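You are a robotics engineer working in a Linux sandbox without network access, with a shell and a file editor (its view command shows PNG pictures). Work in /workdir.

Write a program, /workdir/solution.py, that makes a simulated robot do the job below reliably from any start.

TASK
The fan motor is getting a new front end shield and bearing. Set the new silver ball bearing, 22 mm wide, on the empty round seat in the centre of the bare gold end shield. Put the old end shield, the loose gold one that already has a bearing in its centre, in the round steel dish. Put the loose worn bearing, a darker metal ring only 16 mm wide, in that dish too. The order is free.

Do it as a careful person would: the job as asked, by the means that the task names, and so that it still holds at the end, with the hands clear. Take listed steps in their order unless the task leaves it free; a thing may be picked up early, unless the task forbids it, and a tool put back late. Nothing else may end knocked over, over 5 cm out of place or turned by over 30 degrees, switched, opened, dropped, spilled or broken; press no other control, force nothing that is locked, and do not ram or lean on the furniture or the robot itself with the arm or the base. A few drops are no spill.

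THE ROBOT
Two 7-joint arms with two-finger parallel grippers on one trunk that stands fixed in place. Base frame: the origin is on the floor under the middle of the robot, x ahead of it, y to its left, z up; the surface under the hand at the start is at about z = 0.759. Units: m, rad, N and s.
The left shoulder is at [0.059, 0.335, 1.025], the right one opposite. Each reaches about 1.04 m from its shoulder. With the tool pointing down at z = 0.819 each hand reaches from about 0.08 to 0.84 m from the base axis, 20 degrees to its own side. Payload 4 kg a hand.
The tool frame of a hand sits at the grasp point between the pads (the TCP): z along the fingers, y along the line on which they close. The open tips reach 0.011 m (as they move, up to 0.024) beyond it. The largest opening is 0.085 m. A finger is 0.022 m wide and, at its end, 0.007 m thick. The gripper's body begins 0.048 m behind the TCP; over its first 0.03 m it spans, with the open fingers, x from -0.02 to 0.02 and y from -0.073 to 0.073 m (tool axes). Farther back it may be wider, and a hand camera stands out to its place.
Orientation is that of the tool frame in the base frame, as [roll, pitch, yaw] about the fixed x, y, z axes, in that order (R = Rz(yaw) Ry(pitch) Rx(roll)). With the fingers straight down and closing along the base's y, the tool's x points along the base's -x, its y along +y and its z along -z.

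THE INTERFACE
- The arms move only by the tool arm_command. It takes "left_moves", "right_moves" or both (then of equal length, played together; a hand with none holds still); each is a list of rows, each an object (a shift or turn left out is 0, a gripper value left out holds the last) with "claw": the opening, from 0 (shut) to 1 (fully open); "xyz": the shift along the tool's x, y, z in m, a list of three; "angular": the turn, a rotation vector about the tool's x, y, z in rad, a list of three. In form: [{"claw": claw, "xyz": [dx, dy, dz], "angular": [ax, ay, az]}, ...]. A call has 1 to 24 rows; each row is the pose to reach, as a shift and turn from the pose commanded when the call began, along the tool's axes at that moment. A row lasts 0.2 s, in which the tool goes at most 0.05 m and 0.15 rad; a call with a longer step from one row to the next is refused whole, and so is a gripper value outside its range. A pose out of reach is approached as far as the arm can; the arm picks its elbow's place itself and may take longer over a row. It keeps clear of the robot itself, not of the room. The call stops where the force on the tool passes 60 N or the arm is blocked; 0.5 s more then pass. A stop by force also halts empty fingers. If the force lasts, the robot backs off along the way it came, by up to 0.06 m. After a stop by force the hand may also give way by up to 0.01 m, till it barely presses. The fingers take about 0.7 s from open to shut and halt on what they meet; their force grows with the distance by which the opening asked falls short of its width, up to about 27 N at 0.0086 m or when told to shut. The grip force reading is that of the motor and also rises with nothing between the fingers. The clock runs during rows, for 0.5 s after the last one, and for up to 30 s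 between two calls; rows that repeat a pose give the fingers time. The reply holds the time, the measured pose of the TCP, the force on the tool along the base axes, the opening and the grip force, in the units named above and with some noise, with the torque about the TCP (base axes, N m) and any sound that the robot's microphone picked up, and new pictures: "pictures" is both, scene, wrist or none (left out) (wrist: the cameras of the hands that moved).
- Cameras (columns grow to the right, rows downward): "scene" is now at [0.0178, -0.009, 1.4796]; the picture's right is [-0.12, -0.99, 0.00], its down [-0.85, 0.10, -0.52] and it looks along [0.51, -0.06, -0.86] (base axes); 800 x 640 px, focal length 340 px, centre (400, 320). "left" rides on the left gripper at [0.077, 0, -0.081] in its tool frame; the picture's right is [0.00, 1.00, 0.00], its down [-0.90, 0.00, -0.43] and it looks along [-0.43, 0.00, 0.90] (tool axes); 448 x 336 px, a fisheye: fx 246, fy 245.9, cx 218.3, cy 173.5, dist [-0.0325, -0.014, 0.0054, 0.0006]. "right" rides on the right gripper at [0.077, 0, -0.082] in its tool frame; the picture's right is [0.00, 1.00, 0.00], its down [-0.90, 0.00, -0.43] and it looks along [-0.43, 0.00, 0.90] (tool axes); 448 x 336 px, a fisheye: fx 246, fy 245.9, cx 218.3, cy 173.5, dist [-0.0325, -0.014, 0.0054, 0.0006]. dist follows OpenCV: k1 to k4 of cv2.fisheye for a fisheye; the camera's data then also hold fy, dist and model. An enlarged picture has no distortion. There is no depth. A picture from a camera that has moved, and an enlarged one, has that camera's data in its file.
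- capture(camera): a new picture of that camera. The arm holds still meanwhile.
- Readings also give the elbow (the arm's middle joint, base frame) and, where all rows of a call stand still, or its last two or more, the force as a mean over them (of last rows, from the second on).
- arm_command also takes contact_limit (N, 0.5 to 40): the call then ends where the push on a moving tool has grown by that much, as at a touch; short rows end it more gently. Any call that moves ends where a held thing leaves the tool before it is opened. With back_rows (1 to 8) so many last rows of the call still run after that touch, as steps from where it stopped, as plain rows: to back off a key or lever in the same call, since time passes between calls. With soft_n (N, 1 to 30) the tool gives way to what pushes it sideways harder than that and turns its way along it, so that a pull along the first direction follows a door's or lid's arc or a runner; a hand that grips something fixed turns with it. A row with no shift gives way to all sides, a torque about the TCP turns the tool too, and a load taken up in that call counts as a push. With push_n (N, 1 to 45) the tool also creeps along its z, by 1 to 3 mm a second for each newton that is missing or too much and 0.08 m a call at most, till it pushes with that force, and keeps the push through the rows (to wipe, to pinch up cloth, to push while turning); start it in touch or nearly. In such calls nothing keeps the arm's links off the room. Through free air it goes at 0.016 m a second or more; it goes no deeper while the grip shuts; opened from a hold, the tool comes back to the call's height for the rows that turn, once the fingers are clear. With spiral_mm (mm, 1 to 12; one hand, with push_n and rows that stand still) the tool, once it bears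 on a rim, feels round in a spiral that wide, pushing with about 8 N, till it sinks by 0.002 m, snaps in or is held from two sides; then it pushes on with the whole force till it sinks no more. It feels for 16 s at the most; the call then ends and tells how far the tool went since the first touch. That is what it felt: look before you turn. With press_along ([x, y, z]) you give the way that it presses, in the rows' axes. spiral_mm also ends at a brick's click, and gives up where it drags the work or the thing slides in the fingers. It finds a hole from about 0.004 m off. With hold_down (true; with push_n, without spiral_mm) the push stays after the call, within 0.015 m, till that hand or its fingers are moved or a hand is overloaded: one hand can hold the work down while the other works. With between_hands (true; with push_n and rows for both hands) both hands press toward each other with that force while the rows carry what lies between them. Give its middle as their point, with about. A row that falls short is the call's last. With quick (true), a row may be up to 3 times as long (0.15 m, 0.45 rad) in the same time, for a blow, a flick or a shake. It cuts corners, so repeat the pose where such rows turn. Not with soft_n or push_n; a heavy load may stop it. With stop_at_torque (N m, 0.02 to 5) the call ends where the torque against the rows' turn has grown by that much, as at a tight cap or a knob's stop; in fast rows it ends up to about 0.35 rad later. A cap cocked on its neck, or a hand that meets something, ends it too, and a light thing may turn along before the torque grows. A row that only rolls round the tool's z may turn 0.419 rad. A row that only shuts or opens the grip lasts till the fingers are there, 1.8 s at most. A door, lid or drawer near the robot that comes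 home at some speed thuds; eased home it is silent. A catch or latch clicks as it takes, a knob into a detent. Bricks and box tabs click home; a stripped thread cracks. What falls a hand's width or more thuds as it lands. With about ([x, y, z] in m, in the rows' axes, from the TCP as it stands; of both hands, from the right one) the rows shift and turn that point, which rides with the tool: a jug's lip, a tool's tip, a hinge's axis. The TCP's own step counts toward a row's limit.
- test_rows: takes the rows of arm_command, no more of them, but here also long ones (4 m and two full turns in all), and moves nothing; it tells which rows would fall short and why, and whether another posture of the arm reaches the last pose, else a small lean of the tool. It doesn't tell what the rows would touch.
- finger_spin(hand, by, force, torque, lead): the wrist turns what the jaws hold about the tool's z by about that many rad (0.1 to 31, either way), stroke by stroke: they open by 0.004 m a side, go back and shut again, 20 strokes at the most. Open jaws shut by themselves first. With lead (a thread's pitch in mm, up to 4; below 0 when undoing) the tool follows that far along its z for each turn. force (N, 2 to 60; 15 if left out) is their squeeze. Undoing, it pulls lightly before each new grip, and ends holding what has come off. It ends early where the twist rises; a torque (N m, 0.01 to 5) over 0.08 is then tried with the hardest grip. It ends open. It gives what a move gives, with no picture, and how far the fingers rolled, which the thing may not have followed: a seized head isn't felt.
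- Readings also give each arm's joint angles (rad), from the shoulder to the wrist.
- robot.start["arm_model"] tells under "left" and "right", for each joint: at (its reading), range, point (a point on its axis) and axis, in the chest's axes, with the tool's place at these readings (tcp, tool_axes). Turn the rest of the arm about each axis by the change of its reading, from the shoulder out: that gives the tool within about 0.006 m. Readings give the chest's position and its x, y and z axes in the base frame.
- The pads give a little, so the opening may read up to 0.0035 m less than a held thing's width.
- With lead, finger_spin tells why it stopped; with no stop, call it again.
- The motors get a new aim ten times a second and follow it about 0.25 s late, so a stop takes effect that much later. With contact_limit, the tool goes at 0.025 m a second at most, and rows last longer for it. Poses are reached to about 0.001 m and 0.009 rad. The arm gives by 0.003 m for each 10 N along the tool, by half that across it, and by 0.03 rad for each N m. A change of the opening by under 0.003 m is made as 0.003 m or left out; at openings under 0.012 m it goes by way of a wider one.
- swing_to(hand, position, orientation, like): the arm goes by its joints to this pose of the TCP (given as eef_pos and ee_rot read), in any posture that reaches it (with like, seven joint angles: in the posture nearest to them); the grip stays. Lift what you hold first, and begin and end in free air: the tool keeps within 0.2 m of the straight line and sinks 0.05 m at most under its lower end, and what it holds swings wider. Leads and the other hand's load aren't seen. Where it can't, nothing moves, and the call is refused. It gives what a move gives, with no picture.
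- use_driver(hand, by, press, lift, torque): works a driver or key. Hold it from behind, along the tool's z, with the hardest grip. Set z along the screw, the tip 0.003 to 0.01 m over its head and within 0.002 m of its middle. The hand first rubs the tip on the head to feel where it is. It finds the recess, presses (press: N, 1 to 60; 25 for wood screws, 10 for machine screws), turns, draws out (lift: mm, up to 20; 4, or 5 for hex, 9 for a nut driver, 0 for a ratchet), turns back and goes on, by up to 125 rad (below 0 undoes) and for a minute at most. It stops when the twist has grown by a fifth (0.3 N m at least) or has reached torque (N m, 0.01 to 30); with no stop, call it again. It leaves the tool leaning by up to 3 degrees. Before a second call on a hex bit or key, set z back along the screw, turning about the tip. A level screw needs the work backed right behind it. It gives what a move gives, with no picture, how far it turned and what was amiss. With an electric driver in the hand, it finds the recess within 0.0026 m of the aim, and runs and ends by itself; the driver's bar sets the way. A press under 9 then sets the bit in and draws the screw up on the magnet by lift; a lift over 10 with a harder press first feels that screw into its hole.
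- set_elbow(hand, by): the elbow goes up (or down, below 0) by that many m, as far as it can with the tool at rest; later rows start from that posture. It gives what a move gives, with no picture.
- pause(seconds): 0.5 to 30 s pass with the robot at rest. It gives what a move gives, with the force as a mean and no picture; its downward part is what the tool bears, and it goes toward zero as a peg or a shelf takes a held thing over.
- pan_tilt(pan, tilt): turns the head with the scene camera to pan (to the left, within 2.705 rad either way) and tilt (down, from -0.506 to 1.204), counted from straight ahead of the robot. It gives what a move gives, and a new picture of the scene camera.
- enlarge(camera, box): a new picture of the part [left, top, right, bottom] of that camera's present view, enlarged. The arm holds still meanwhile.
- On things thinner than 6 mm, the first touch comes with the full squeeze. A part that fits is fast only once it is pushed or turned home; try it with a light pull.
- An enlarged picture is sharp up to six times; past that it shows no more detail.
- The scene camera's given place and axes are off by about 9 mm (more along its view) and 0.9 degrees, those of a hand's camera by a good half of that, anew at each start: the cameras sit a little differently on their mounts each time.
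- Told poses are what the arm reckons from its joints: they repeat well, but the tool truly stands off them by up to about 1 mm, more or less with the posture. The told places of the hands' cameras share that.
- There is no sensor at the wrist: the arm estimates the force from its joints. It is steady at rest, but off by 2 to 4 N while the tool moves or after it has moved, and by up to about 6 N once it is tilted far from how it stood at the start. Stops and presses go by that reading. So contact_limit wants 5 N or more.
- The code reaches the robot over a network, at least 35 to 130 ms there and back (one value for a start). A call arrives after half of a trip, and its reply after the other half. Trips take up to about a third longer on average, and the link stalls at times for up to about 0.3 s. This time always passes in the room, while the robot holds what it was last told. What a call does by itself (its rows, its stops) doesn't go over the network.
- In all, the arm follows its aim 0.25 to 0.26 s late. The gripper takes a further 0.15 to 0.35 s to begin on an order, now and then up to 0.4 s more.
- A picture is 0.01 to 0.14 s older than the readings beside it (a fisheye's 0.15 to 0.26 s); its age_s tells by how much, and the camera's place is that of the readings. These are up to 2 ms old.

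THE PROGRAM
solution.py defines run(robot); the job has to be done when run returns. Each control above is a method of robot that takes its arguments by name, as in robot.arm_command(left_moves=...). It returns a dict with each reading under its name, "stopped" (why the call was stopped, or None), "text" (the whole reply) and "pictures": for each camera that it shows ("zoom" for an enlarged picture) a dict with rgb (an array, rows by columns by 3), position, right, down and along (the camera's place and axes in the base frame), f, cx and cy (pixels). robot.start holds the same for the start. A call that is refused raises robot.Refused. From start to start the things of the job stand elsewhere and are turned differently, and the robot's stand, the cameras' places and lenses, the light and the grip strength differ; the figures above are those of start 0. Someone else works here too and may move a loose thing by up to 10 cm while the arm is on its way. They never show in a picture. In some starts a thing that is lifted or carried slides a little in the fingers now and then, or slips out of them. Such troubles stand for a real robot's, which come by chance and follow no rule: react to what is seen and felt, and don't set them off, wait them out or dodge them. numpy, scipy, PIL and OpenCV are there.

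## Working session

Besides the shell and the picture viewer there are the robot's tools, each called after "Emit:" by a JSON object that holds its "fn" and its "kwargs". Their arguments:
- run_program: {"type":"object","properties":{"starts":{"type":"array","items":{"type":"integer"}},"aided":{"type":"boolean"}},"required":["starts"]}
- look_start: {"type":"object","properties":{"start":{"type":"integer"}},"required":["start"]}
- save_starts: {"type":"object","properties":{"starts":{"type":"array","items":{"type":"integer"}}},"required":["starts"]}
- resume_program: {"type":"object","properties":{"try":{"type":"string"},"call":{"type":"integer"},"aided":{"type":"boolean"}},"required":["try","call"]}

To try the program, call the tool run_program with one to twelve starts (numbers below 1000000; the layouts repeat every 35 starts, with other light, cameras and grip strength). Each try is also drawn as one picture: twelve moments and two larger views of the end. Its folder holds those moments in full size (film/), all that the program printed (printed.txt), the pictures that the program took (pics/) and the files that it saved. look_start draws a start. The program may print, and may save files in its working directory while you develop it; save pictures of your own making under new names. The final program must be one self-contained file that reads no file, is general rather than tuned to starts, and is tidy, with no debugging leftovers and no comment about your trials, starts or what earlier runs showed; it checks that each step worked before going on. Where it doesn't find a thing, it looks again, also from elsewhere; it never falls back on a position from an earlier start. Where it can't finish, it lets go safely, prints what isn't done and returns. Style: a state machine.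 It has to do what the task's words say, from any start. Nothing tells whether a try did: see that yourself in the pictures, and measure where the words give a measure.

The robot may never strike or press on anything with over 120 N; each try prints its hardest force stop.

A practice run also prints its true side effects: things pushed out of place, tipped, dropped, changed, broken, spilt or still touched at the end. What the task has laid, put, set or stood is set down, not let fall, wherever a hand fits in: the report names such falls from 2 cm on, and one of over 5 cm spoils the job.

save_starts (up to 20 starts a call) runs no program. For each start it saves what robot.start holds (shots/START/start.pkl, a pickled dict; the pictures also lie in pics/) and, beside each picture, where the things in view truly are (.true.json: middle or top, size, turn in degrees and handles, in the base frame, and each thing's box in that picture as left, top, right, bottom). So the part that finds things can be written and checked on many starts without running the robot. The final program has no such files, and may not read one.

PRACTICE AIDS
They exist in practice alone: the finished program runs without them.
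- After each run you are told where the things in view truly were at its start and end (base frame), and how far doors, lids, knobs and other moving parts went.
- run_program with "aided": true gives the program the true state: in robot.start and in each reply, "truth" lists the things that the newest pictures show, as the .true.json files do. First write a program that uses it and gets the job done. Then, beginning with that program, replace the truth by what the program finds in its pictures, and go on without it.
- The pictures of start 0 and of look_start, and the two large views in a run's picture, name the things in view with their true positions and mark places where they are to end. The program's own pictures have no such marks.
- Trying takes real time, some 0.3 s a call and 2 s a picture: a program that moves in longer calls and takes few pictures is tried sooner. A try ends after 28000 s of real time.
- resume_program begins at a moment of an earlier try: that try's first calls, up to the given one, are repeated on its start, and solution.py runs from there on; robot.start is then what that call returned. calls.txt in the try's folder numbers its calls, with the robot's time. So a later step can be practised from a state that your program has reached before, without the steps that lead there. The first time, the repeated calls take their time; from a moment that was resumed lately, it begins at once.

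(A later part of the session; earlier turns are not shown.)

```bash
cd /workdir; cat dev/p3_hand.py dev/p4_arm.py dev/p5_scene.py
```

```text
# ---------------------------------------------------------- the hand's shape

FULL_OPENING = 0.085
PAD_HALF = 0.0105                # half the width of a fingertip
SHOULDER = np.array([0.059, 0.335, 1.025])
UPPER_ARM, FOREARM, HAND = 0.421, 0.314, 0.31


def tip_reach(opening):
    """How far beyond the TCP the fingertips are; they swing out on links as they shut."""
    return -0.0329 + np.sqrt(0.057 ** 2 - (opening / 2 - 0.006) ** 2)


def block(*sections):
    """Points on a bar with the given cross-sections (z, x from, x to, y from, y to)."""
    rows = np.vstack([np.linspace(a, b, 2 + int(abs(b[0] - a[0]) / 0.005))
                      for a, b in zip(sections, sections[1:])])
    shares = np.linspace(0, 1, 5)
    return np.array([[x0 + u * (x1 - x0), y0 + v * (y1 - y0), z] for z, x0, x1, y0, y1 in rows
                     for u in shares for v in shares[::2] if u in (0, 1) or v in (0, 1)])


def hand_parts(opening):
    """The convex parts of the gripper as points in the tool frame; the camera comes last."""
    tip, face = tip_reach(opening), opening / 2
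    finger = [
        block((tip, -PAD_HALF, PAD_HALF, face, face + 0.0075), (tip - 0.038, -0.011, 0.011, face, face + 0.0075)),
        block((tip - 0.016, -0.007, 0.007, face + 0.007, face + 0.013),
              (tip - 0.040, -0.0135, 0.0135, face + 0.002, face + 0.024),
              (tip - 0.055, -0.0135, 0.0135, face + 0.002, face + 0.031)),
        block((tip - 0.039, -0.02, 0.02, face + 0.001, face + 0.014), (-0.078, -0.02, 0.02, 0.007, 0.02)),
        block((tip - 0.05, -0.012, 0.012, face + 0.018, face + 0.031), (-0.085, -0.012, 0.012, 0.045, 0.068)),
    ]
    body = block((-0.072, -0.03, 0.03, -0.04, 0.04), (-0.14, -0.04, 0.04, -0.04, 0.04))
    camera = block((-0.066, 0.06, 0.095, -0.02, 0.02), (-0.11, 0.04, 0.105, -0.02, 0.02))
    return finger + [part * [1, -1, 1] for part in finger] + [body, camera]


def hand_points(*openings):
    return np.vstack([part for opening in openings for part in hand_parts(opening)])


def tool_axes(azimuth, tilt):
    """Fingers down, leaning forward by tilt along the azimuth, with the camera in front."""
    return Rotation.from_euler("xyz", [np.pi, -tilt, azimuth]).as_matrix()


def outward(point):
    """The azimuth in which the arm reaches out to a point."""
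    return azimuth_of(point - SHOULDER)


def strain(tool):
    """A cost for an arm that is stretched out, here or a little higher, or has its wrist straight."""
    wrist = tool.carry(-UP * HAND) - SHOULDER
    reach = np.linalg.norm(wrist)
    stretch = max(reach, np.linalg.norm(wrist + 0.06 * UP)) - 0.965 * (UPPER_ARM + FOREARM)
    sag = np.arccos(np.clip((reach ** 2 + FOREARM ** 2 - UPPER_ARM ** 2) / (2 * reach * FOREARM), -1, 1))
    forearm = np.arccos(-wrist[2] / reach) - sag
    fingers = np.arctan2(tool.axes[:, 2] @ heading(azimuth_of(wrist)), -tool.axes[2, 2])
    return 2 * over(stretch) + 15 * max(0.0, 0.25 - (forearm - fingers))


# ----------------------------------------------------------------- the robot

class Missing(Exception):
    """A part isn't where it was looked for."""


class Dropped(Exception):
    """The part has left the fingers."""


class Blocked(Exception):
    """The arm has met something, or can't get to a pose."""


def read_pose(reply, hand):
    return Pose(np.array(reply[hand + "_eef_pos"]), Rotation.from_euler("xyz", reply[hand + "_ee_rot"]).as_matrix())


def path_through(start, waypoints, stride):
    poses = []
    for here, there in zip((start, *waypoints), waypoints):
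        shift, spin = here.step_to(there)
        count = int(np.ceil(max(np.linalg.norm(shift) / stride, np.linalg.norm(spin) / 0.1, 1.0)))
        poses += [here @ Pose(shift * k / count, turn(spin * k / count)) for k in range(1, count + 1)]
    return poses


def rows_for(start, poses, **extra):
    return [{"xyz": shift.tolist(), "angular": spin.tolist(), **extra}
            for shift, spin in map(start.step_to, poses)]


class Rig:
    """The left arm with its gripper, and the cameras of that hand and of the head."""
    PARKED = Pose(np.array([0.37, 0.42, 1.02]), tool_axes(0.0, 0.26))
    POSTURE = [-0.2, 0.0, 0.0, 1.9, 0.0, 0.9, 0.0]

    def __init__(self, robot):
        self.robot = robot
        self.holding = 0.0       # the width of the part in the fingers
        self.read(robot.start)
        self.lenses = dict(robot.start["pictures"])
        self.mount = self.pose.inverse() @ camera_pose(self.lenses["left"])
        self.corrections = {"left": Pose(np.zeros(3)), "scene": Pose(np.zeros(3))}

    def read(self, reply):
        self.pose, self.width = read_pose(reply, "left"), reply["left_width"]
        if self.holding and (self.width < 0.5 * self.holding or "left the tool" in (reply.get("stopped") or "")):
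            self.holding = 0.0
            raise Dropped
        return reply

    def make_ready(self):
        """Draw both hands back from the booth, and turn the left one's camera to the front."""
        right = read_pose(self.robot.start, "right")
        aside = [replace(right, position=np.array(place))
                 for place in ([0.32, right.position[1], 1.08], [0.30, -0.42, 1.05])]
        self.read(self.robot.arm_command(right_moves=rows_for(right, path_through(right, aside, 0.04)[:24])))
        self.move(replace(self.pose, position=np.array([0.33, self.pose.position[1], 1.05])), opening=FULL_OPENING)
        angles = Rotation.from_matrix(self.PARKED.axes).as_euler("xyz")
        self.read(self.robot.swing_to(hand="left", position=self.PARKED.position.tolist(),
                                      orientation=angles.tolist(), like=self.POSTURE))

    def move(self, *waypoints, stride=0.03, opening=None, touch=None):
        """Go through waypoints.  With touch, stop at that force and tell whether it came."""
        start, poses = self.pose, path_through(self.pose, waypoints, stride)
        claw = {} if opening is None else {"claw": min(1.0, opening / FULL_OPENING)}
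        guard = {} if touch is None else {"contact_limit": touch}
        while poses:
            batch, poses = poses[:24], poses[24:]
            if self.read(self.robot.arm_command(left_moves=rows_for(start, batch, **claw), **guard))["stopped"]:
                if touch is None:
                    raise Blocked
                return True
            start = batch[-1]
        return False

    def settle(self, target):
        """Take out the error that a move has left."""
        for _ in range(3):
            if np.linalg.norm(target.position - self.pose.position) < 0.0007:
                return
            self.move(target)
        if np.linalg.norm(target.position - self.pose.position) > 0.003:
            raise Blocked

    def grip(self, opening):
        self.read(self.robot.arm_command(left_moves=[{"claw": min(1.0, opening / FULL_OPENING)}] * 3))

    def overview(self, pan):
        """Turn the head to the bench and take its whole picture."""
        self.lenses["scene"] = self.read(self.robot.pan_tilt(pan=pan, tilt=0.82))["pictures"]["scene"]
        return View(self.lenses["scene"], self.corrections["scene"])

    def view(self, camera, point, radius, blockers=()):
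        """A picture of a camera, enlarged to a radius round a point."""
        self.read(self.robot.pause(seconds=0.5))
        lens, correction = self.lenses[camera], self.corrections[camera]
        eye = (self.pose @ self.mount if camera == "left" else camera_pose(lens)) @ correction
        local = eye.inverse().carry(point)
        size = np.array(lens["rgb"].shape[1::-1])
        half = max(lens["f"] * radius / np.linalg.norm(local), size[0] / 12)
        if 2 * half > size.min():
            picture = self.robot.capture(camera=camera)["pictures"][camera]
        else:
            middle = np.clip(pixels(lens, local), half, size - half)
            box = [int(edge) for edge in (*(middle - half), *(middle + half))]
            picture = self.robot.enlarge(camera=camera, box=box)["pictures"]["zoom"]
        if camera == "left":
            blockers = [*blockers, *(self.pose.carry(part) for part in hand_parts(self.width)[:-1])]
        return View(picture, correction, blockers)


# ------------------------------------------- what is known, and plans from it

FLAT = (np.eye(3),)
LEANING = tuple(turn(slant * heading(k * 2 * np.pi / count))
                for slant, count in ((0.25, 6), (0.45, 12), (0.65, 16)) for k in range(count))
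RESTING = (0.0, SEAT_HEIGHT, DISH_FLOOR)          # heights over the bench at which parts lie
ANY_HEIGHT = (-0.024, -0.012, 0.0, 0.012, 0.024)  # and seem to lie, to a camera that isn't calibrated
CARRY_HEIGHT = BENCH + 0.055     # of a carried part's foot: just over the dish's rim


@dataclass
class Stance:
    """How the hand stands to take or to leave a part."""
    tool: Pose
    opening: float
    cost: float


class Scene:
    """The booth and the parts as they were last seen."""

    def __init__(self):
        self.booth = None
        self.parts = {}
        self.failures = []       # tool poses at which taking or leaving a part didn't work
        self.bearing_brought = False

    def floor_under(self, name, point):
        for host, height in ((BARE, SEAT_HEIGHT), (OLD, SEAT_HEIGHT), (DISH, DISH_FLOOR)):
            if host in self.parts and SHAPES[name].girth[0] < SHAPES[host].bore[0]:
                if apart(point, self.parts[host].position) < SHAPES[host].bore[0]:
                    return self.parts[host].position[2] + height
        return BENCH

    def at_rest(self, view, name, pose):
        """The pose lying flat on what is under it, unless the picture speaks against that."""
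        shape = SHAPES[name]
        top = view.onto(shape.top(pose), self.floor_under(name, pose.position) + shape.height)
        flat = view.fit(shape, Pose(top - UP * shape.height, turn(UP * pose.yaw)), (1e-5, 1e-4))
        return flat if flat.quality > pose.quality - 0.1 else pose

    def could_be(self, view, name, pose):
        """Tell a part from those that look like it."""
        alike = {NEW: (OLD,), WORN: (NEW, OLD, BARE), OLD: (BARE,), BARE: (OLD,), DISH: ()}[name]
        nearest = 0.03 if SHAPES[name].square else 0.009
        if any(apart(pose.position, self.parts[other].position) < nearest for other in alike if other in self.parts):
            return False
        if name == OLD or (name == BARE and not self.bearing_brought):
            return view.shows_bearing_in(pose) == (name == OLD)
        return True

    def sightings(self, view, name, place, span, rises=RESTING, attitudes=FLAT, strictness=1.0):
        """The poses within a span of a place at which a picture shows a part, the best first."""
        shape, slack = SHAPES[name], (0.005, 0.05) if attitudes is FLAT else (0.015, 0.2)
        poses = [self.at_rest(view, name, pose) for rise in rises
                 for pose in view.find(shape, at_height(place, BENCH + rise), span, attitudes, slack, 3 + int(span / 0.05))
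                 if pose.quality > 0.7 * strictness * shape.least]
        kept = []
        for pose in sorted(poses, key=lambda pose: -pose.quality):
            if (pose.quality > strictness * shape.least and self.could_be(view, name, pose)
                    and all(apart(pose.position, other.position) > shape.radius for other in kept)):
                kept.append(pose)
        return kept

    def is_in_place(self, name):
        part, host = self.parts[name], self.parts[DESTINATION[name]]
        offset = apart(part.position, host.position)
        floor = host.position[2] + (SEAT_HEIGHT if name == NEW else DISH_FLOOR)
        if abs(part.position[2] - floor) > 0.004 or part.slant > 0.1:
            return False
        return offset < {NEW: 0.002, WORN: 0.046, OLD: 0.032}[name]

    def clearance(self, points, but=None):
        return min((SHAPES[name].clearance(pose, points) for name, pose in self.parts.items()
                    if name != but and apart(points[0], pose.position) < 0.25), default=1.0)

    def awkwardness(self, tool, points, but=None):
        """A cost for holding the tool at a pose, with the points that ride on it."""
        points = tool.carry(points)
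        gap = min(self.clearance(points, but), points[:, 2].min() - BENCH + 0.008)
        wrist = tool.carry(-UP * HAND) + np.outer([-1, 1], [0.0, 0.05, 0.0])
        repeats = sum(np.linalg.norm(shift) < 0.005 and np.linalg.norm(spin) < 0.25
                      for shift, spin in map(tool.step_to, self.failures))
        return (2 * over(0.006 - gap) + 10 * over(0.001 - gap) + 10 * repeats + strain(tool)
                + self.booth.crowding(np.vstack([points, wrist])))

    def vantage(self, point, mount, distance, side=0.0, tilt=0.45):
        """A pose from which the hand's camera looks at a point."""
        hand, options = hand_points(FULL_OPENING), []
        for swing, lean in product((0.0, -0.3, 0.3, -0.6, 0.6), np.arange(0.15, 1.0, 0.05)):
            axes = tool_axes(outward(point) + side + swing, lean)
            tool = Pose(point - axes @ mount.carry(UP * distance), axes)
            options.append((self.awkwardness(tool, hand) + 8 * abs(swing) + 10 * abs(lean - tilt), tool))
        return min(options, key=lambda option: option[0])[1]

    def grasp(self, name):
        """The best way to take a part that also lets the hand set it down at its destination."""
        shape, part, host = SHAPES[name], self.parts[name], self.parts[DESTINATION[name]]
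        straight = outward(part.position) - part.yaw
        if shape.square:
            swings = wrap(np.arange(4) * np.pi / 2 - straight)
            gap, leads, spares = 0.0085, (0.0015, 0.006), (0.015, 0.010)
        else:
            swings = np.arange(-8, 9) * 0.2
            gap, leads, spares = 0.001, (0.002, 0.005, 0.009, 0.013, 0.018), (0.014, 0.006)
        goal = Pose(host.position + UP * (SEAT_HEIGHT if name == NEW else DISH_FLOOR), turn(UP * outward(host.position)))
        if name == WORN:
            goal = goal.shifted(0.038 * goal.axes[:, 0])
        options, corner = [], np.array([-PAD_HALF, 0.0, tip_reach(shape.width)])
        hands = {spare: hand_points(shape.width, shape.width + spare) for spare in spares}
        for tilt, lead in product(np.arange(0.1, 1.0, 0.06), leads):
            # The fingertips' lower corner stands a gap above the part's foot and a lead short of its middle.
            overlap = shape.height - gap - max((lead + 0.001) * np.tan(tilt), (0.0025 - lead) / np.tan(tilt))
            if overlap < 0.0015:
                continue
            axes = tool_axes(0.0, tilt)
            hold = Pose(np.array([-lead, 0.0, gap]) - axes @ corner, axes)
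            basis = (3 * over(0.004 - overlap) + 6 * abs(tilt - 0.2) + 100 * abs(lead - 0.008)
                     + 0.5 * self.awkwardness(goal @ hold, hands[spares[-1]], but=name))
            for swing, spare in product(swings, spares):
                tool = part @ Pose(np.zeros(3), turn(UP * (straight + swing))) @ hold
                cost = basis + 5 * abs(swing) + 5 * (spare != spares[0])
                if not options or cost < options[-1].cost:
                    cost += self.awkwardness(tool, hands[spare], but=name)
                    if not options or cost < options[-1].cost:
                        options.append(Stance(tool, shape.width + spare, cost))
        return options[-1]

    def spots(self, name):
        """Places for a part at its destination, each with a cost."""
        host = self.parts[DESTINATION[name]].position
        if name == NEW:
            return [(host + UP * SEAT_HEIGHT, 0.0)]
        far = heading(outward(host))
        wanted = host + (0.038 if name == WORN else -0.012) * far
        radii = (0.03, 0.038, 0.043) if name == WORN else (0.004, 0.012, 0.019)
        spots = [host + radius * heading(outward(host) + k * np.pi / 8) + UP * DISH_FLOOR
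                 for radius in radii for k in range(16)]
        other = self.parts.get(OLD if name == WORN else WORN)
        taken = 0.0 if other is None else 100.0
        return [(spot, 100 * apart(spot, wanted) + (taken and taken * (apart(spot, other.position) < 0.044)))
                for spot in spots]

    def free_spots(self, name, near):
        """Places on the cloth where a part can be laid aside, each with a cost."""
        spots = np.array([at_height(near, BENCH) + [x, y, 0.0] for x, y in product(np.arange(-8, 9) * 0.02, repeat=2)])
        costs = 100 * self.booth.clutter(spots[None], SHAPES[name].radius + 0.02)[0] + 30 * apart(spots, near)
        for other in set(self.parts) - {name}:
            costs += 200 * (apart(spots, self.parts[other].position) < SHAPES[other].radius + SHAPES[name].radius + 0.02)
        return list(zip(spots, costs))

    def release(self, name, held, spots):
        """The best way to set a held part down flat on one of some spots."""
        shape, options = SHAPES[name], []
        for spare in (0.010, 0.005):
            points = np.vstack([hand_points(shape.width, shape.width + spare), held.carry(shape.hull())])
            for (spot, cost), swing in product(spots, (0.0, -0.3, 0.3, -0.6, 0.6)):
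                cost += 5 * abs(swing) + 5 * (spare < 0.01)
                if not options or cost < options[-1].cost:
                    tool = Pose(spot, turn(UP * (outward(spot) + swing - held.inverse().yaw))) @ held.inverse()
                    cost += self.awkwardness(tool, points, but=name)
                    if not options or cost < options[-1].cost:
                        options.append(Stance(tool, shape.width + spare, cost))
        return options[-1]

    def way_out(self, name, tool, held):
        """The direction in which a part is best lifted: straight up, or back along the fingers."""
        points = tool.carry(np.vstack([hand_points(SHAPES[name].width), held.carry(SHAPES[name].hull())]))
        return max((UP, tool.axes[:, 2] / tool.axes[2, 2]), key=lambda way: min(
            0.005, *(self.clearance(points + way * rise, but=name) for rise in np.arange(1, 10) * 0.005)))

    def route(self, name, start, end):
        """A path for a carried part: over plain cloth where it can, and into the dish from the robot's side."""
        shares = np.linspace(0.0, 1.0, 41)
        across = np.cross(UP, end - start)
        bows = np.array(list(product(np.linspace(-0.3, 0.3, 13), *[np.linspace(-0.12, 0.12, 7)] * 2)))
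        sways = bows @ np.sin(np.pi * np.outer([1, 2, 3], shares))
        paths = start + shares[:, None] * (end - start) + sways[..., None] * across
        radius = SHAPES[name].radius + 0.015
        risk = 1.0 + 8 * self.booth.clutter(paths, radius) + 200 * np.maximum(0.0, paths[..., 0] - max(start[0], end[0]))
        for other in set(self.parts) - {name}:
            middle = self.parts[other].position
            distance = apart(paths, middle)
            nearness = np.clip((SHAPES[other].radius + radius + 0.02 - distance) / 0.03, 0.0, 1.0)
            if other == DISH:
                behind = (paths - middle) @ heading(outward(middle)) / (distance + 1e-9)
                nearness *= (distance > 0.06) * (1 + behind)
            risk += 8 * nearness
        return paths[(risk[:, 1:] * apart(paths[:, 1:], paths[:, :-1])).sum(1).argmin()]
```

```bash
cd /workdir; cat dev/p6_job.py; cat dev/trace.py dev/inj.py dev/ev.py
```

```text
# --------------------------------------------------------- the state machine

class State(Enum):
    PREPARE = auto()
    SURVEY = auto()
    CALIBRATE = auto()
    CHOOSE = auto()
    INSPECT = auto()
    GRASP = auto()
    CARRY = auto()
    SET_DOWN = auto()
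    LAY_ASIDE = auto()
    SEARCH = auto()
    RECOVER = auto()
    LEAVE = auto()
    END = auto()


class Job:
    MOST_STEPS = 150
    MOST_TRIES = 8               # to take one part
    MOST_SEARCHES = 5            # for one part
    CRUISE = BENCH + 0.085       # the empty hand travels with its TCP at least this high

    def __init__(self, robot):
        self.robot = robot
        self.rig = Rig(robot)
        self.scene = Scene()
        self.name = None         # the part in work
        self.held = None         # its pose in the tool frame
        self.stance = None       # in which it is to be set down
        self.wanted = None       # the part that is missing
        self.calibrated = False
        self.checked = set()     # parts seen in their places since the hand last moved one
        self.given_up = {}       # parts, and why
        self.tries, self.searches = Counter(), Counter()

    def run(self):
        state = State.PREPARE
        for step in range(self.MOST_STEPS + 10):
            if step >= self.MOST_STEPS:
                state = State.LEAVE
            try:
                state = getattr(self, state.name.lower())()
            except Missing as missing:
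                self.wanted = missing.args[0]
                state = State.LAY_ASIDE if self.rig.holding else State.SEARCH
            except Dropped:
                self.scene.parts[self.name] = Pose(at_height((self.rig.pose @ self.held).position, BENCH))
                state = State.RECOVER
            except (Blocked, self.robot.Refused):
                state = State.RECOVER if self.scene.booth else State.SURVEY
            if state is State.END:
                break
        for name, host in DESTINATION.items():
            if name not in self.checked:
                print(f"Not done: the {name} isn't seen in its place in the {host}: "
                      f"{self.given_up.get(name, 'too many steps')}.")

    # Moving and looking

    def doorway(self):
        return replace(Rig.PARKED, position=np.array([Rig.PARKED.position[0], self.scene.booth.left - 0.22, 0.99]))

    def travel(self, target, opening=FULL_OPENING):
        """Take the empty hand up, across and down to a pose."""
        here = self.rig.pose
        if apart(here.position, Rig.PARKED.position) < 0.03:
            here = self.doorway()
        level = max(here.position[2], target.position[2], self.CRUISE)
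        self.rig.move(here.raised_to(level), target.raised_to(level), target, opening=opening)

    def park(self):
        if apart(self.rig.pose.position, Rig.PARKED.position) > 0.03:
            self.travel(self.doorway())
            self.rig.move(Rig.PARKED)

    def head_views(self, pan=0.0):
        """Enlarged pictures of the booth's floor, each with the place that it shows."""
        self.park()
        self.rig.overview(pan)
        booth = self.scene.booth
        places = [np.array([0.72, booth.left + share * (booth.right - booth.left), BENCH]) for share in (0.27, 0.73)]
        return [(self.rig.view("scene", place, 0.22), place) for place in places]

    def look(self, name, span, leaning=False):
        """Measure a part from where the hand is; tell whether it shows near its last place."""
        shape, last = SHAPES[name], self.scene.parts[name]
        load = [(self.rig.pose @ self.held).carry(SHAPES[self.name].hull())] if self.rig.holding else []
        view = self.rig.view("left", shape.top(last), shape.radius + span, load)
        seen = self.scene.sightings(view, name, last.position, span, RESTING if self.calibrated else ANY_HEIGHT)
        if not seen and last.slant > 0.1:
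            seen = self.scene.sightings(view, name, last.position, span, (last.position[2] - BENCH,), (last.axes,))
        if not seen and leaning:
            seen = self.scene.sightings(view, name, last.position, span, (0.005, 0.018, 0.031), LEANING)
        if seen:
            self.scene.parts[name] = seen[0]
        return bool(seen)

    def visit(self, name, sides=(0.0, 0.5)):
        """Go and measure a part from above."""
        if name in self.scene.parts:
            for side in sides:
                point = SHAPES[name].top(self.scene.parts[name])
                self.travel(self.scene.vantage(point, self.rig.mount, 0.2 + 0.4 * SHAPES[name].radius, side))
                if self.look(name, 0.04, leaning=self.tries[name] > 0):
                    return
        raise Missing(name)

    def measure_hold(self):
        """See how the part sits in the fingers; it may have slid."""
        shape, believed = SHAPES[self.name], self.rig.pose @ self.held
        view = self.rig.view("left", shape.top(believed), shape.radius + 0.012)
        slack = (0.005, 0.1)
        seen = [view.fit(shape, believed, slack)]
        if seen[0].quality < shape.least:
            pivoted = [turn(angle * self.rig.pose.axes[:, 1]) @ believed.axes for angle in (-0.4, -0.2, 0.0, 0.2, 0.4)]
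            seen = view.find(shape, believed.position, 0.012, pivoted, slack)
        if seen and seen[0].quality > shape.least:
            self.held = self.rig.pose.inverse() @ seen[0]

    def carry_to(self, tool):
        """Bring the held part over the place that it has with the tool at a pose."""
        here, there = self.rig.pose @ self.held, tool @ self.held
        height = max(CARRY_HEIGHT, here.position[2] - 0.002)
        path = self.scene.route(self.name, at_height(here.position, height), at_height(there.position, height))
        count = int(np.clip(apart(here.position, there.position) / 0.017, 1, 20))
        spin = here.step_to(there)[1]
        parts = [Pose(path[round(k * (len(path) - 1) / count)], here.axes @ turn(spin * k / count))
                 for k in range(1, count + 1)]
        self.rig.move(*(part @ self.held.inverse() for part in parts))

    def lower_and_release(self):
        """Lower the part by feel and let go, if it comes to rest where it should."""
        tool = self.stance.tool
        near = tool.shifted(0.008 * UP)
        touched = self.rig.move(near, stride=0.005, touch=8)
        if not touched:
            self.rig.settle(near)
            touched = self.rig.move(tool.shifted(-0.012 * UP), stride=0.002, touch=6)
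        rests = touched and abs(self.rig.pose.position[2] - tool.position[2]) < 0.004
        if rests:
            self.scene.parts[self.name] = self.rig.pose @ self.held
            self.rig.holding = 0.0
            self.rig.grip(self.stance.opening)
        else:
            self.scene.failures.append(tool)
        self.rig.move(self.rig.pose.shifted(UP * (CARRY_HEIGHT - (self.rig.pose @ self.held).position[2])), stride=0.015)
        return rests

    # The states; each returns the next one

    def prepare(self):
        self.rig.make_ready()
        return State.SURVEY

    def survey(self):
        """Find the booth's walls and the parts, roughly, with the head camera."""
        self.scene.booth = Booth(self.rig.overview(0.0))
        views = self.head_views()
        for name in SHAPES:
            seen = [pose for view, place in views
                    for pose in self.scene.sightings(view, name, place, 0.22, (0.0,), strictness=0.85)]
            if seen:
                self.scene.parts[name] = max(seen, key=lambda pose: pose.quality)
        if OLD in self.scene.parts:
            self.scene.booth.back = self.scene.parts[OLD].position[0] + 0.02
        return State.CALIBRATE

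    def calibrate(self):
        """Learn how the cameras sit on their mounts, from views of the new bearing."""
        if NEW not in self.scene.parts:
            raise Missing(NEW)
        shape, rough, sightings = SHAPES[NEW], self.scene.parts[NEW], []
        for distance, side, tilt in ((0.27, 0.0, 0.25), (0.17, 0.6, 0.25), (0.17, -0.6, 0.25), (0.17, 0.0, 0.55)):
            top, span = shape.top(self.scene.parts[NEW]), 0.025 if sightings else 0.04
            self.travel(self.scene.vantage(top, self.rig.mount, distance, side, tilt))
            view = self.rig.view("left", top, shape.radius + span)
            seen = [pose for rise in ANY_HEIGHT
                    for pose in view.find(shape, at_height(top, BENCH + rise), span, slack=(0.03, 1e-4), count=1)
                    if pose.quality > shape.least]
            if not seen:
                raise Missing(NEW)
            top = shape.top(max(seen, key=lambda pose: pose.quality))
            sightings.append((camera_pose(view.picture), view.camera.inverse().carry(top)))
            self.rig.corrections["left"], top, misfit = mount_correction(sightings)
            self.scene.parts[NEW] = Pose(at_height(top, BENCH))
            if misfit > 0.0006:
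                self.rig.corrections["left"] = Pose(np.zeros(3))
                raise Missing(NEW)
        self.calibrated = True
        shift = (self.scene.parts[NEW].position - rough.position) * [1, 1, 0]
        if np.linalg.norm(shift) < 0.035:
            self.rig.corrections["scene"] = Pose(shift @ camera_pose(self.rig.lenses["scene"]).axes)
            head = View(self.rig.lenses["scene"], self.rig.corrections["scene"])
            self.scene.booth = Booth(head, self.scene.booth.back + shift[0])
            for name in set(self.scene.parts) - {NEW}:
                self.scene.parts[name] = self.scene.parts[name].shifted(shift)
        return State.CHOOSE

    def choose(self):
        """Go on with the part in work, then with any other that isn't yet seen in its place."""
        if not self.calibrated and NEW not in self.given_up:
            return State.CALIBRATE
        for name in (self.name, *DESTINATION):
            if name and name not in self.checked and name not in self.given_up:
                self.name = name
                return State.INSPECT
        return State.LEAVE

    def inspect(self):
        """Measure the part and its destination; it is to be taken unless it lies there."""
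        name, host = self.name, DESTINATION[self.name]
        self.visit(host)
        parts = self.scene.parts
        beside = name in parts and apart(parts[name].position, parts[host].position) < SHAPES[host].radius
        if not (beside and self.look(name, 0.02)):
            self.visit(name)
        if self.scene.is_in_place(name):
            self.checked.add(name)
        elif self.tries[name] >= self.MOST_TRIES:
            self.given_up[name] = "it could not be taken or would not stay"
        else:
            return State.GRASP
        return State.CHOOSE

    def grasp(self):
        name, shape = self.name, SHAPES[self.name]
        self.tries[name] += 1
        stance, before = self.scene.grasp(name), self.scene.parts[name]
        back = stance.tool.axes[:, 2] / stance.tool.axes[2, 2]
        self.travel(stance.tool.shifted(0.06 * back), stance.opening)
        touched = self.rig.move(stance.tool.shifted((shape.height + 0.006) * back), stride=0.005, touch=8)
        if not touched:
            if not self.look(name, 0.012) or apart(self.scene.parts[name].position, before.position) > 0.005:
                self.rig.move(stance.tool.shifted(0.06 * back))
                return State.INSPECT
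            part = self.scene.parts[name]
            tool = stance.tool.shifted(part.position - before.position)
            touched = self.rig.move(tool, stride=0.003, touch=8)
        if not touched:
            self.rig.settle(tool)
            self.rig.grip(0.0)
            if abs(self.rig.width - shape.width) < 0.004:
                self.held = self.rig.pose.inverse() @ part
                self.held.position[1] = 0.0
                self.rig.holding = shape.width
                self.checked.clear()
                self.scene.bearing_brought |= name == NEW
                way = self.scene.way_out(name, tool, self.held)
                self.rig.move(self.rig.pose.shifted(way * max(0.02, CARRY_HEIGHT - part.position[2])), stride=0.012)
                return State.CARRY
            self.rig.grip(stance.opening)
        self.scene.failures.append(stance.tool)
        self.rig.move(self.rig.pose.shifted(0.06 * back), stride=0.015)
        return State.INSPECT

    def carry(self):
        """Bring the part over its destination, and make sure that this is still there."""
        name, host = self.name, DESTINATION[self.name]
        self.carry_to(self.scene.release(name, self.held, self.scene.spots(name)).tool)
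        before = self.scene.parts[host]
        if not self.look(host, 0.02):
            self.carry_to(self.rig.pose.shifted(-0.1 * heading(outward(before.position))))
            if not self.look(host, 0.12):
                raise Missing(host)
        if apart(self.scene.parts[host].position, before.position) > 0.01:
            return State.CARRY
        return State.SET_DOWN

    def set_down(self):
        self.measure_hold()
        self.stance = self.scene.release(self.name, self.held, self.scene.spots(self.name))
        self.carry_to(self.stance.tool)
        if self.lower_and_release():
            return State.CHOOSE
        self.tries[self.name] += 1
        return State.CARRY if self.tries[self.name] < self.MOST_TRIES else State.LAY_ASIDE

    def lay_aside(self):
        """Free the hand: set the part down on plain cloth."""
        self.measure_hold()
        self.stance = self.scene.release(self.name, self.held, self.scene.free_spots(self.name, self.rig.pose.position))
        self.carry_to(self.stance.tool)
        return State.CHOOSE if self.lower_and_release() else State.LAY_ASIDE

    def search(self):
        """Look for a missing part from more and more places, and check each lead from close by."""
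        name, parts, booth = self.wanted, self.scene.parts, self.scene.booth
        self.searches[name] += 1
        last = parts.pop(name, None)

        def views():
            around = [] if last is None else [last.position + [x, y, 0.0] for x, y in product((0.05, -0.05), repeat=2)]
            sweep = [np.array([x, y, BENCH]) for x, y in product((0.55, 0.7, 0.85), np.linspace(booth.left - 0.12, booth.right + 0.12, 4))]
            for places, pan in ((around, 0.0), (sweep, 0.15)):
                for place in places:
                    self.travel(self.scene.vantage(at_height(place, BENCH), self.rig.mount, 0.32))
                    yield self.rig.view("left", at_height(place, BENCH), 0.09 + SHAPES[name].radius), place, 0.09
                for view, place in self.head_views(pan):
                    yield view, place, 0.22

        for view, place, span in views() if self.searches[name] <= self.MOST_SEARCHES else ():
            for lead in self.scene.sightings(view, name, place, span, (-0.012, 0.0, 0.014), strictness=0.8)[:2]:
                parts[name] = lead
                try:
                    self.visit(name, sides=(0.0,))
                    return State.CHOOSE
                except Missing:
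                    del parts[name]
        for part, host in DESTINATION.items():
            if name in (part, host):
                self.given_up[part] = f"the {name} was not found"
        return State.CHOOSE

    def recover(self):
        """After a slip or a collision: rise clear."""
        here = self.rig.pose
        if self.rig.holding:
            self.rig.move(here.shifted(0.02 * UP), stride=0.01)
            return State.LAY_ASIDE
        self.rig.move(here.raised_to(max(here.position[2] + 0.01, self.CRUISE)), stride=0.015)
        return State.CHOOSE

    def leave(self):
        """Let go of anything still held, and take the hand out of the booth."""
        if self.rig.holding:
            self.lay_aside()
            return State.LEAVE
        self.park()
        return State.END


def run(robot):
    Job(robot).run()


# ---- development tracing (not part of the final program)
import pickle, builtins
_log = open('log.txt', 'w')
def L(*a):
    builtins.print(*a, file=_log); _log.flush()
_TN={NEW:'new ball bearing',WORN:'worn bearing',OLD:'front end shield',BARE:'bare end shield',DISH:'steel parts dish'}
INJECT = {}
def _inject(s, f, kw):
    job = s.job; rig = job.rig
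    plan = INJECT.get(s.key, {})
    if not rig.holding or 'left_moves' not in kw or not plan.get(job.name) or 'xyz' not in kw['left_moves'][0]: return f(**kw)
    d = plan[job.name][0]; host = job.scene.parts[DESTINATION[job.name]].position
    at = lambda r: (rig.pose @ Pose(np.array(r['xyz']), turn(r['angular'])) @ job.held).position
    rows = kw['left_moves']; prev = {'xyz': [0, 0, 0], 'angular': [0, 0, 0]}
    for i, r in enumerate(rows):
        if apart(at(r), host) <= d and at(r)[2] > BENCH + 0.045:
            for u in np.linspace(0.1, 1, 10):
                q = {c: list(np.array(prev[c]) * (1 - u) + u * np.array(r[c])) for c in ('xyz', 'angular')}
                if apart(at(q), host) <= d: break
            plan[job.name].pop(0)
            f(left_moves=rows[:i] + [q]); f(left_moves=[{'claw': min(1, (rig.holding + 0.008) / 0.085)}] * 2)
            rep = f(left_moves=[{'claw': 0.0}] * 2); L('   INJECTED drop', job.name, d, np.round(at(q), 4)); _seq.append('[inj %.3f]' % d)
            return rep
        prev = r
    return f(**kw)
class _Proxy:
    def __init__(s, robot):
        s._r = robot; s.start = robot.start; s.Refused = robot.Refused; s.truth = {}; s.n = 0; s.t = 0; s.job = None
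    def __getattr__(s, k):
        f = getattr(s._r, k)
        def g(**kw):
            s.n += 1
            try: rep = _inject(s, f, kw) if k == 'arm_command' and INJECT else f(**kw)
            except s._r.Refused as e:
                L('   REFUSED', k, str(e)[:200]); builtins.print('REFUSED', k, str(e)[:100]); raise
            for t in rep.get('truth') or []: s.truth[t['name']] = t
            s.t = rep.get('t', s.t); s.rep = rep
            if k in ('arm_command', 'swing_to'):
                L('   #%d t%.1f' % (s.n, s.t), k[:3], len(kw.get('left_moves', [])), kw.get('contact_limit', ''), np.round(rep['left_eef_pos'], 4), 'rot', np.round(rep['left_ee_rot'][1:], 2), 'w', rep['left_width'], 'f', np.round(rep['left_ft_force']), 'q6 %.2f' % rep['left_joint angles'][5], 'el', np.round(rep['left_elbow'], 2), str(rep['stopped'] or '')[:110])
            return rep
        return g
def _wrap(cls, name, after):
    f = getattr(cls, name)
    def g(self, *a, **k):
        r = f(self, *a, **k); after(self, r, *a, **k); return r
    setattr(cls, name, g)
def _err(name, pose):
    t = _P.truth.get(_TN[name])
    if not t: return ''
    return 'err %s tilt %s' % (np.round(1000 * (pose.position - [t['centre'][0], t['centre'][1], t['foot_top_z'][0]]), 1), t.get('tilt'))
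def _view(self, v, camera, point, radius, blockers=()):
    pickle.dump({'pic': v.picture, 'camera': (v.camera.position, v.camera.axes), 'clear': v.clear.astype(bool), 'truth': _P.truth, 'point': point,
                 'parts': {k: (p.position, p.axes) for k, p in _P.job.scene.parts.items()}}, open('v%03d.pkl' % _P.n, 'wb'))
    L('   view v%03d' % _P.n, camera, np.round(point, 3), round(radius, 3))
_wrap(Rig, 'view', _view)
_wrap(Scene, 'sightings', lambda s, r, view, name, *a, **k: L('   see', name, *['%s q%.2f sl%.0f %s' % (np.round(p.position, 4), p.quality, np.degrees(p.slant), _err(name, p)) for p in r[:2]]))
_wrap(Scene, 'grasp', lambda s, r, name: L('   grasp plan', name, 'cost %.1f' % r.cost, 'open %.3f' % r.opening, np.round(r.tool.position, 4), 'tilt %.0f az %.0f' % (180 - np.degrees(r.tool.slant), np.degrees(r.tool.yaw))))
_wrap(Scene, 'release', lambda s, r, name, *a: L('   release plan', name, 'cost %.1f' % r.cost, 'open %.3f' % r.opening, np.round(r.tool.position, 4), 'tilt %.0f az %.0f' % (180 - np.degrees(r.tool.slant), np.degrees(r.tool.yaw))))
_wrap(Job, 'measure_hold', lambda s, r: L('   hold', np.round(s.held.position * 1000, 1), 'slant %.1f' % np.degrees((s.rig.pose @ s.held).slant), _err(s.name, s.rig.pose @ s.held)))
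_mc = mount_correction
def mount_correction(sightings):
    r = _mc(sightings); L('   mount', np.round(r[0].position * 1000, 1), np.round(np.degrees(Rotation.from_matrix(r[0].axes).as_rotvec()), 2), 'misfit %.2f' % (r[2] * 1000), _err(NEW, Pose(r[1] - 0.007 * UP))); return r
_seq = []
def _state(name):
    f = getattr(Job, name)
    def g(self):
        L('==', name.upper(), self.name, 't%.0f' % _P.t, '#%d' % _P.n)
        if name in ('grasp', 'search', 'lay_aside', 'calibrate'): _seq.append(name[:3] + ':' + str(self.wanted if name == 'search' else self.name)[:3])
        try: return f(self)
        except Exception as e:
            L('   !!', type(e).__name__, e.args); _seq.append('%s(%s#%d)' % (type(e).__name__, name, _P.n)); raise
    setattr(Job, name, g)
for _s in State:
    if _s is not State.END: _state(_s.name.lower())
def run(robot):
    global _P
    _P = _Proxy(robot); job = _P.job = Job(_P)
    _P.key = _KEYS.get(tuple(np.round(robot.start['left_eef_pos'], 3)))
    job.run()
    L('booth', job.scene.booth.left, job.scene.booth.right, job.scene.booth.back)
    p = job.scene.parts
    builtins.print(' '.join(_seq), 't%.0f' % _P.t, 'seat off %.1f' % (1000 * apart(p[NEW].position, p[BARE].position)) if NEW in p and BARE in p else '')
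INJECT = {
 10: {WORN: [0.090], OLD: [0.135], NEW: [0.058]},
 11: {WORN: [0.081], OLD: [0.105], NEW: [0.045]},
 12: {WORN: [0.073], OLD: [0.085], NEW: [0.034]},
 13: {WORN: [0.062], OLD: [0.070], NEW: [0.022]},
 14: {WORN: [0.24], OLD: [0.050], NEW: [0.012]},
 18: {WORN: [0.02], OLD: [0.025], NEW: [0.003]},
}
import pickle,glob,time,sys
exec(open('/workdir/dev/final.py').read())
TN={NEW:'new ball bearing',WORN:'worn bearing',OLD:'front end shield',BARE:'bare end shield',DISH:'steel parts dish'}
def load(pat): return pickle.load(open(sorted(glob.glob(pat))[0],'rb'))
def foot(t): return np.array([t['centre'][0],t['centre'][1],t['foot_top_z'][0]])
I=Pose(np.zeros(3))
s=pickle.load(open('/workdir/shots/0/start.pkl','rb'))
MOUNT=read_pose(s,'left').inverse()@camera_pose(s['pictures']['left'])
def vload(f):
    d=load(f); v=View(d['pic'],I); v.camera=Pose(*d['camera']); v.clear=d['clear'].astype(np.float32)
    sc=Scene(); sc.parts={k:Pose(*p) for k,p in d['parts'].items()}
    return v,sc,d
def draw(v,shape,p,im=None):
    if im is None:
        im=v.picture['rgb'].copy(); im[v.clear<0.5]=im[v.clear<0.5]//2+np.uint8([0,50,0])
    if p is None: return im
    tol=max(0.9,0.5*shape.grain*v.scale(p.position))
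    uv,n,o,f,vis=v.edges_near(shape,p,1.5*tol)
    for q,g in zip(uv,f&(abs(o)<tol)): cv2.circle(im,(int(round(q[0])),int(round(q[1]))),1,(0,255,0) if g else (255,0,0),-1)
    return im
def grid(ims,cols,size=400):
    ims=[cv2.resize(cv2.copyMakeBorder(i,0,max(i.shape[:2])-i.shape[0],0,max(i.shape[:2])-i.shape[1],0),(size,size),interpolation=cv2.INTER_AREA) for i in ims]
    while len(ims)%cols: ims.append(ims[0]*0)
    cv2.imwrite('/workdir/pics/m.png',np.vstack([np.hstack(ims[i:i+cols]) for i in range(0,len(ims),cols)])[:,:,::-1])
def true_scene(r):
    d=load(r+'/00_scene.pkl'); sc=Scene(); v=View(d['pic'],I); T={}
    for f in sorted(glob.glob(r+'/0[0-5]*.pkl')): T.update(load(f)['truth'])
    sc.parts={n:Pose(foot(T[TN[n]]),turn(UP*np.radians(T[TN[n]]['yaw']))) for n in SHAPES}
    sc.booth=Booth(v,sc.parts[OLD].position[0]+0.02)
    return sc,v
```

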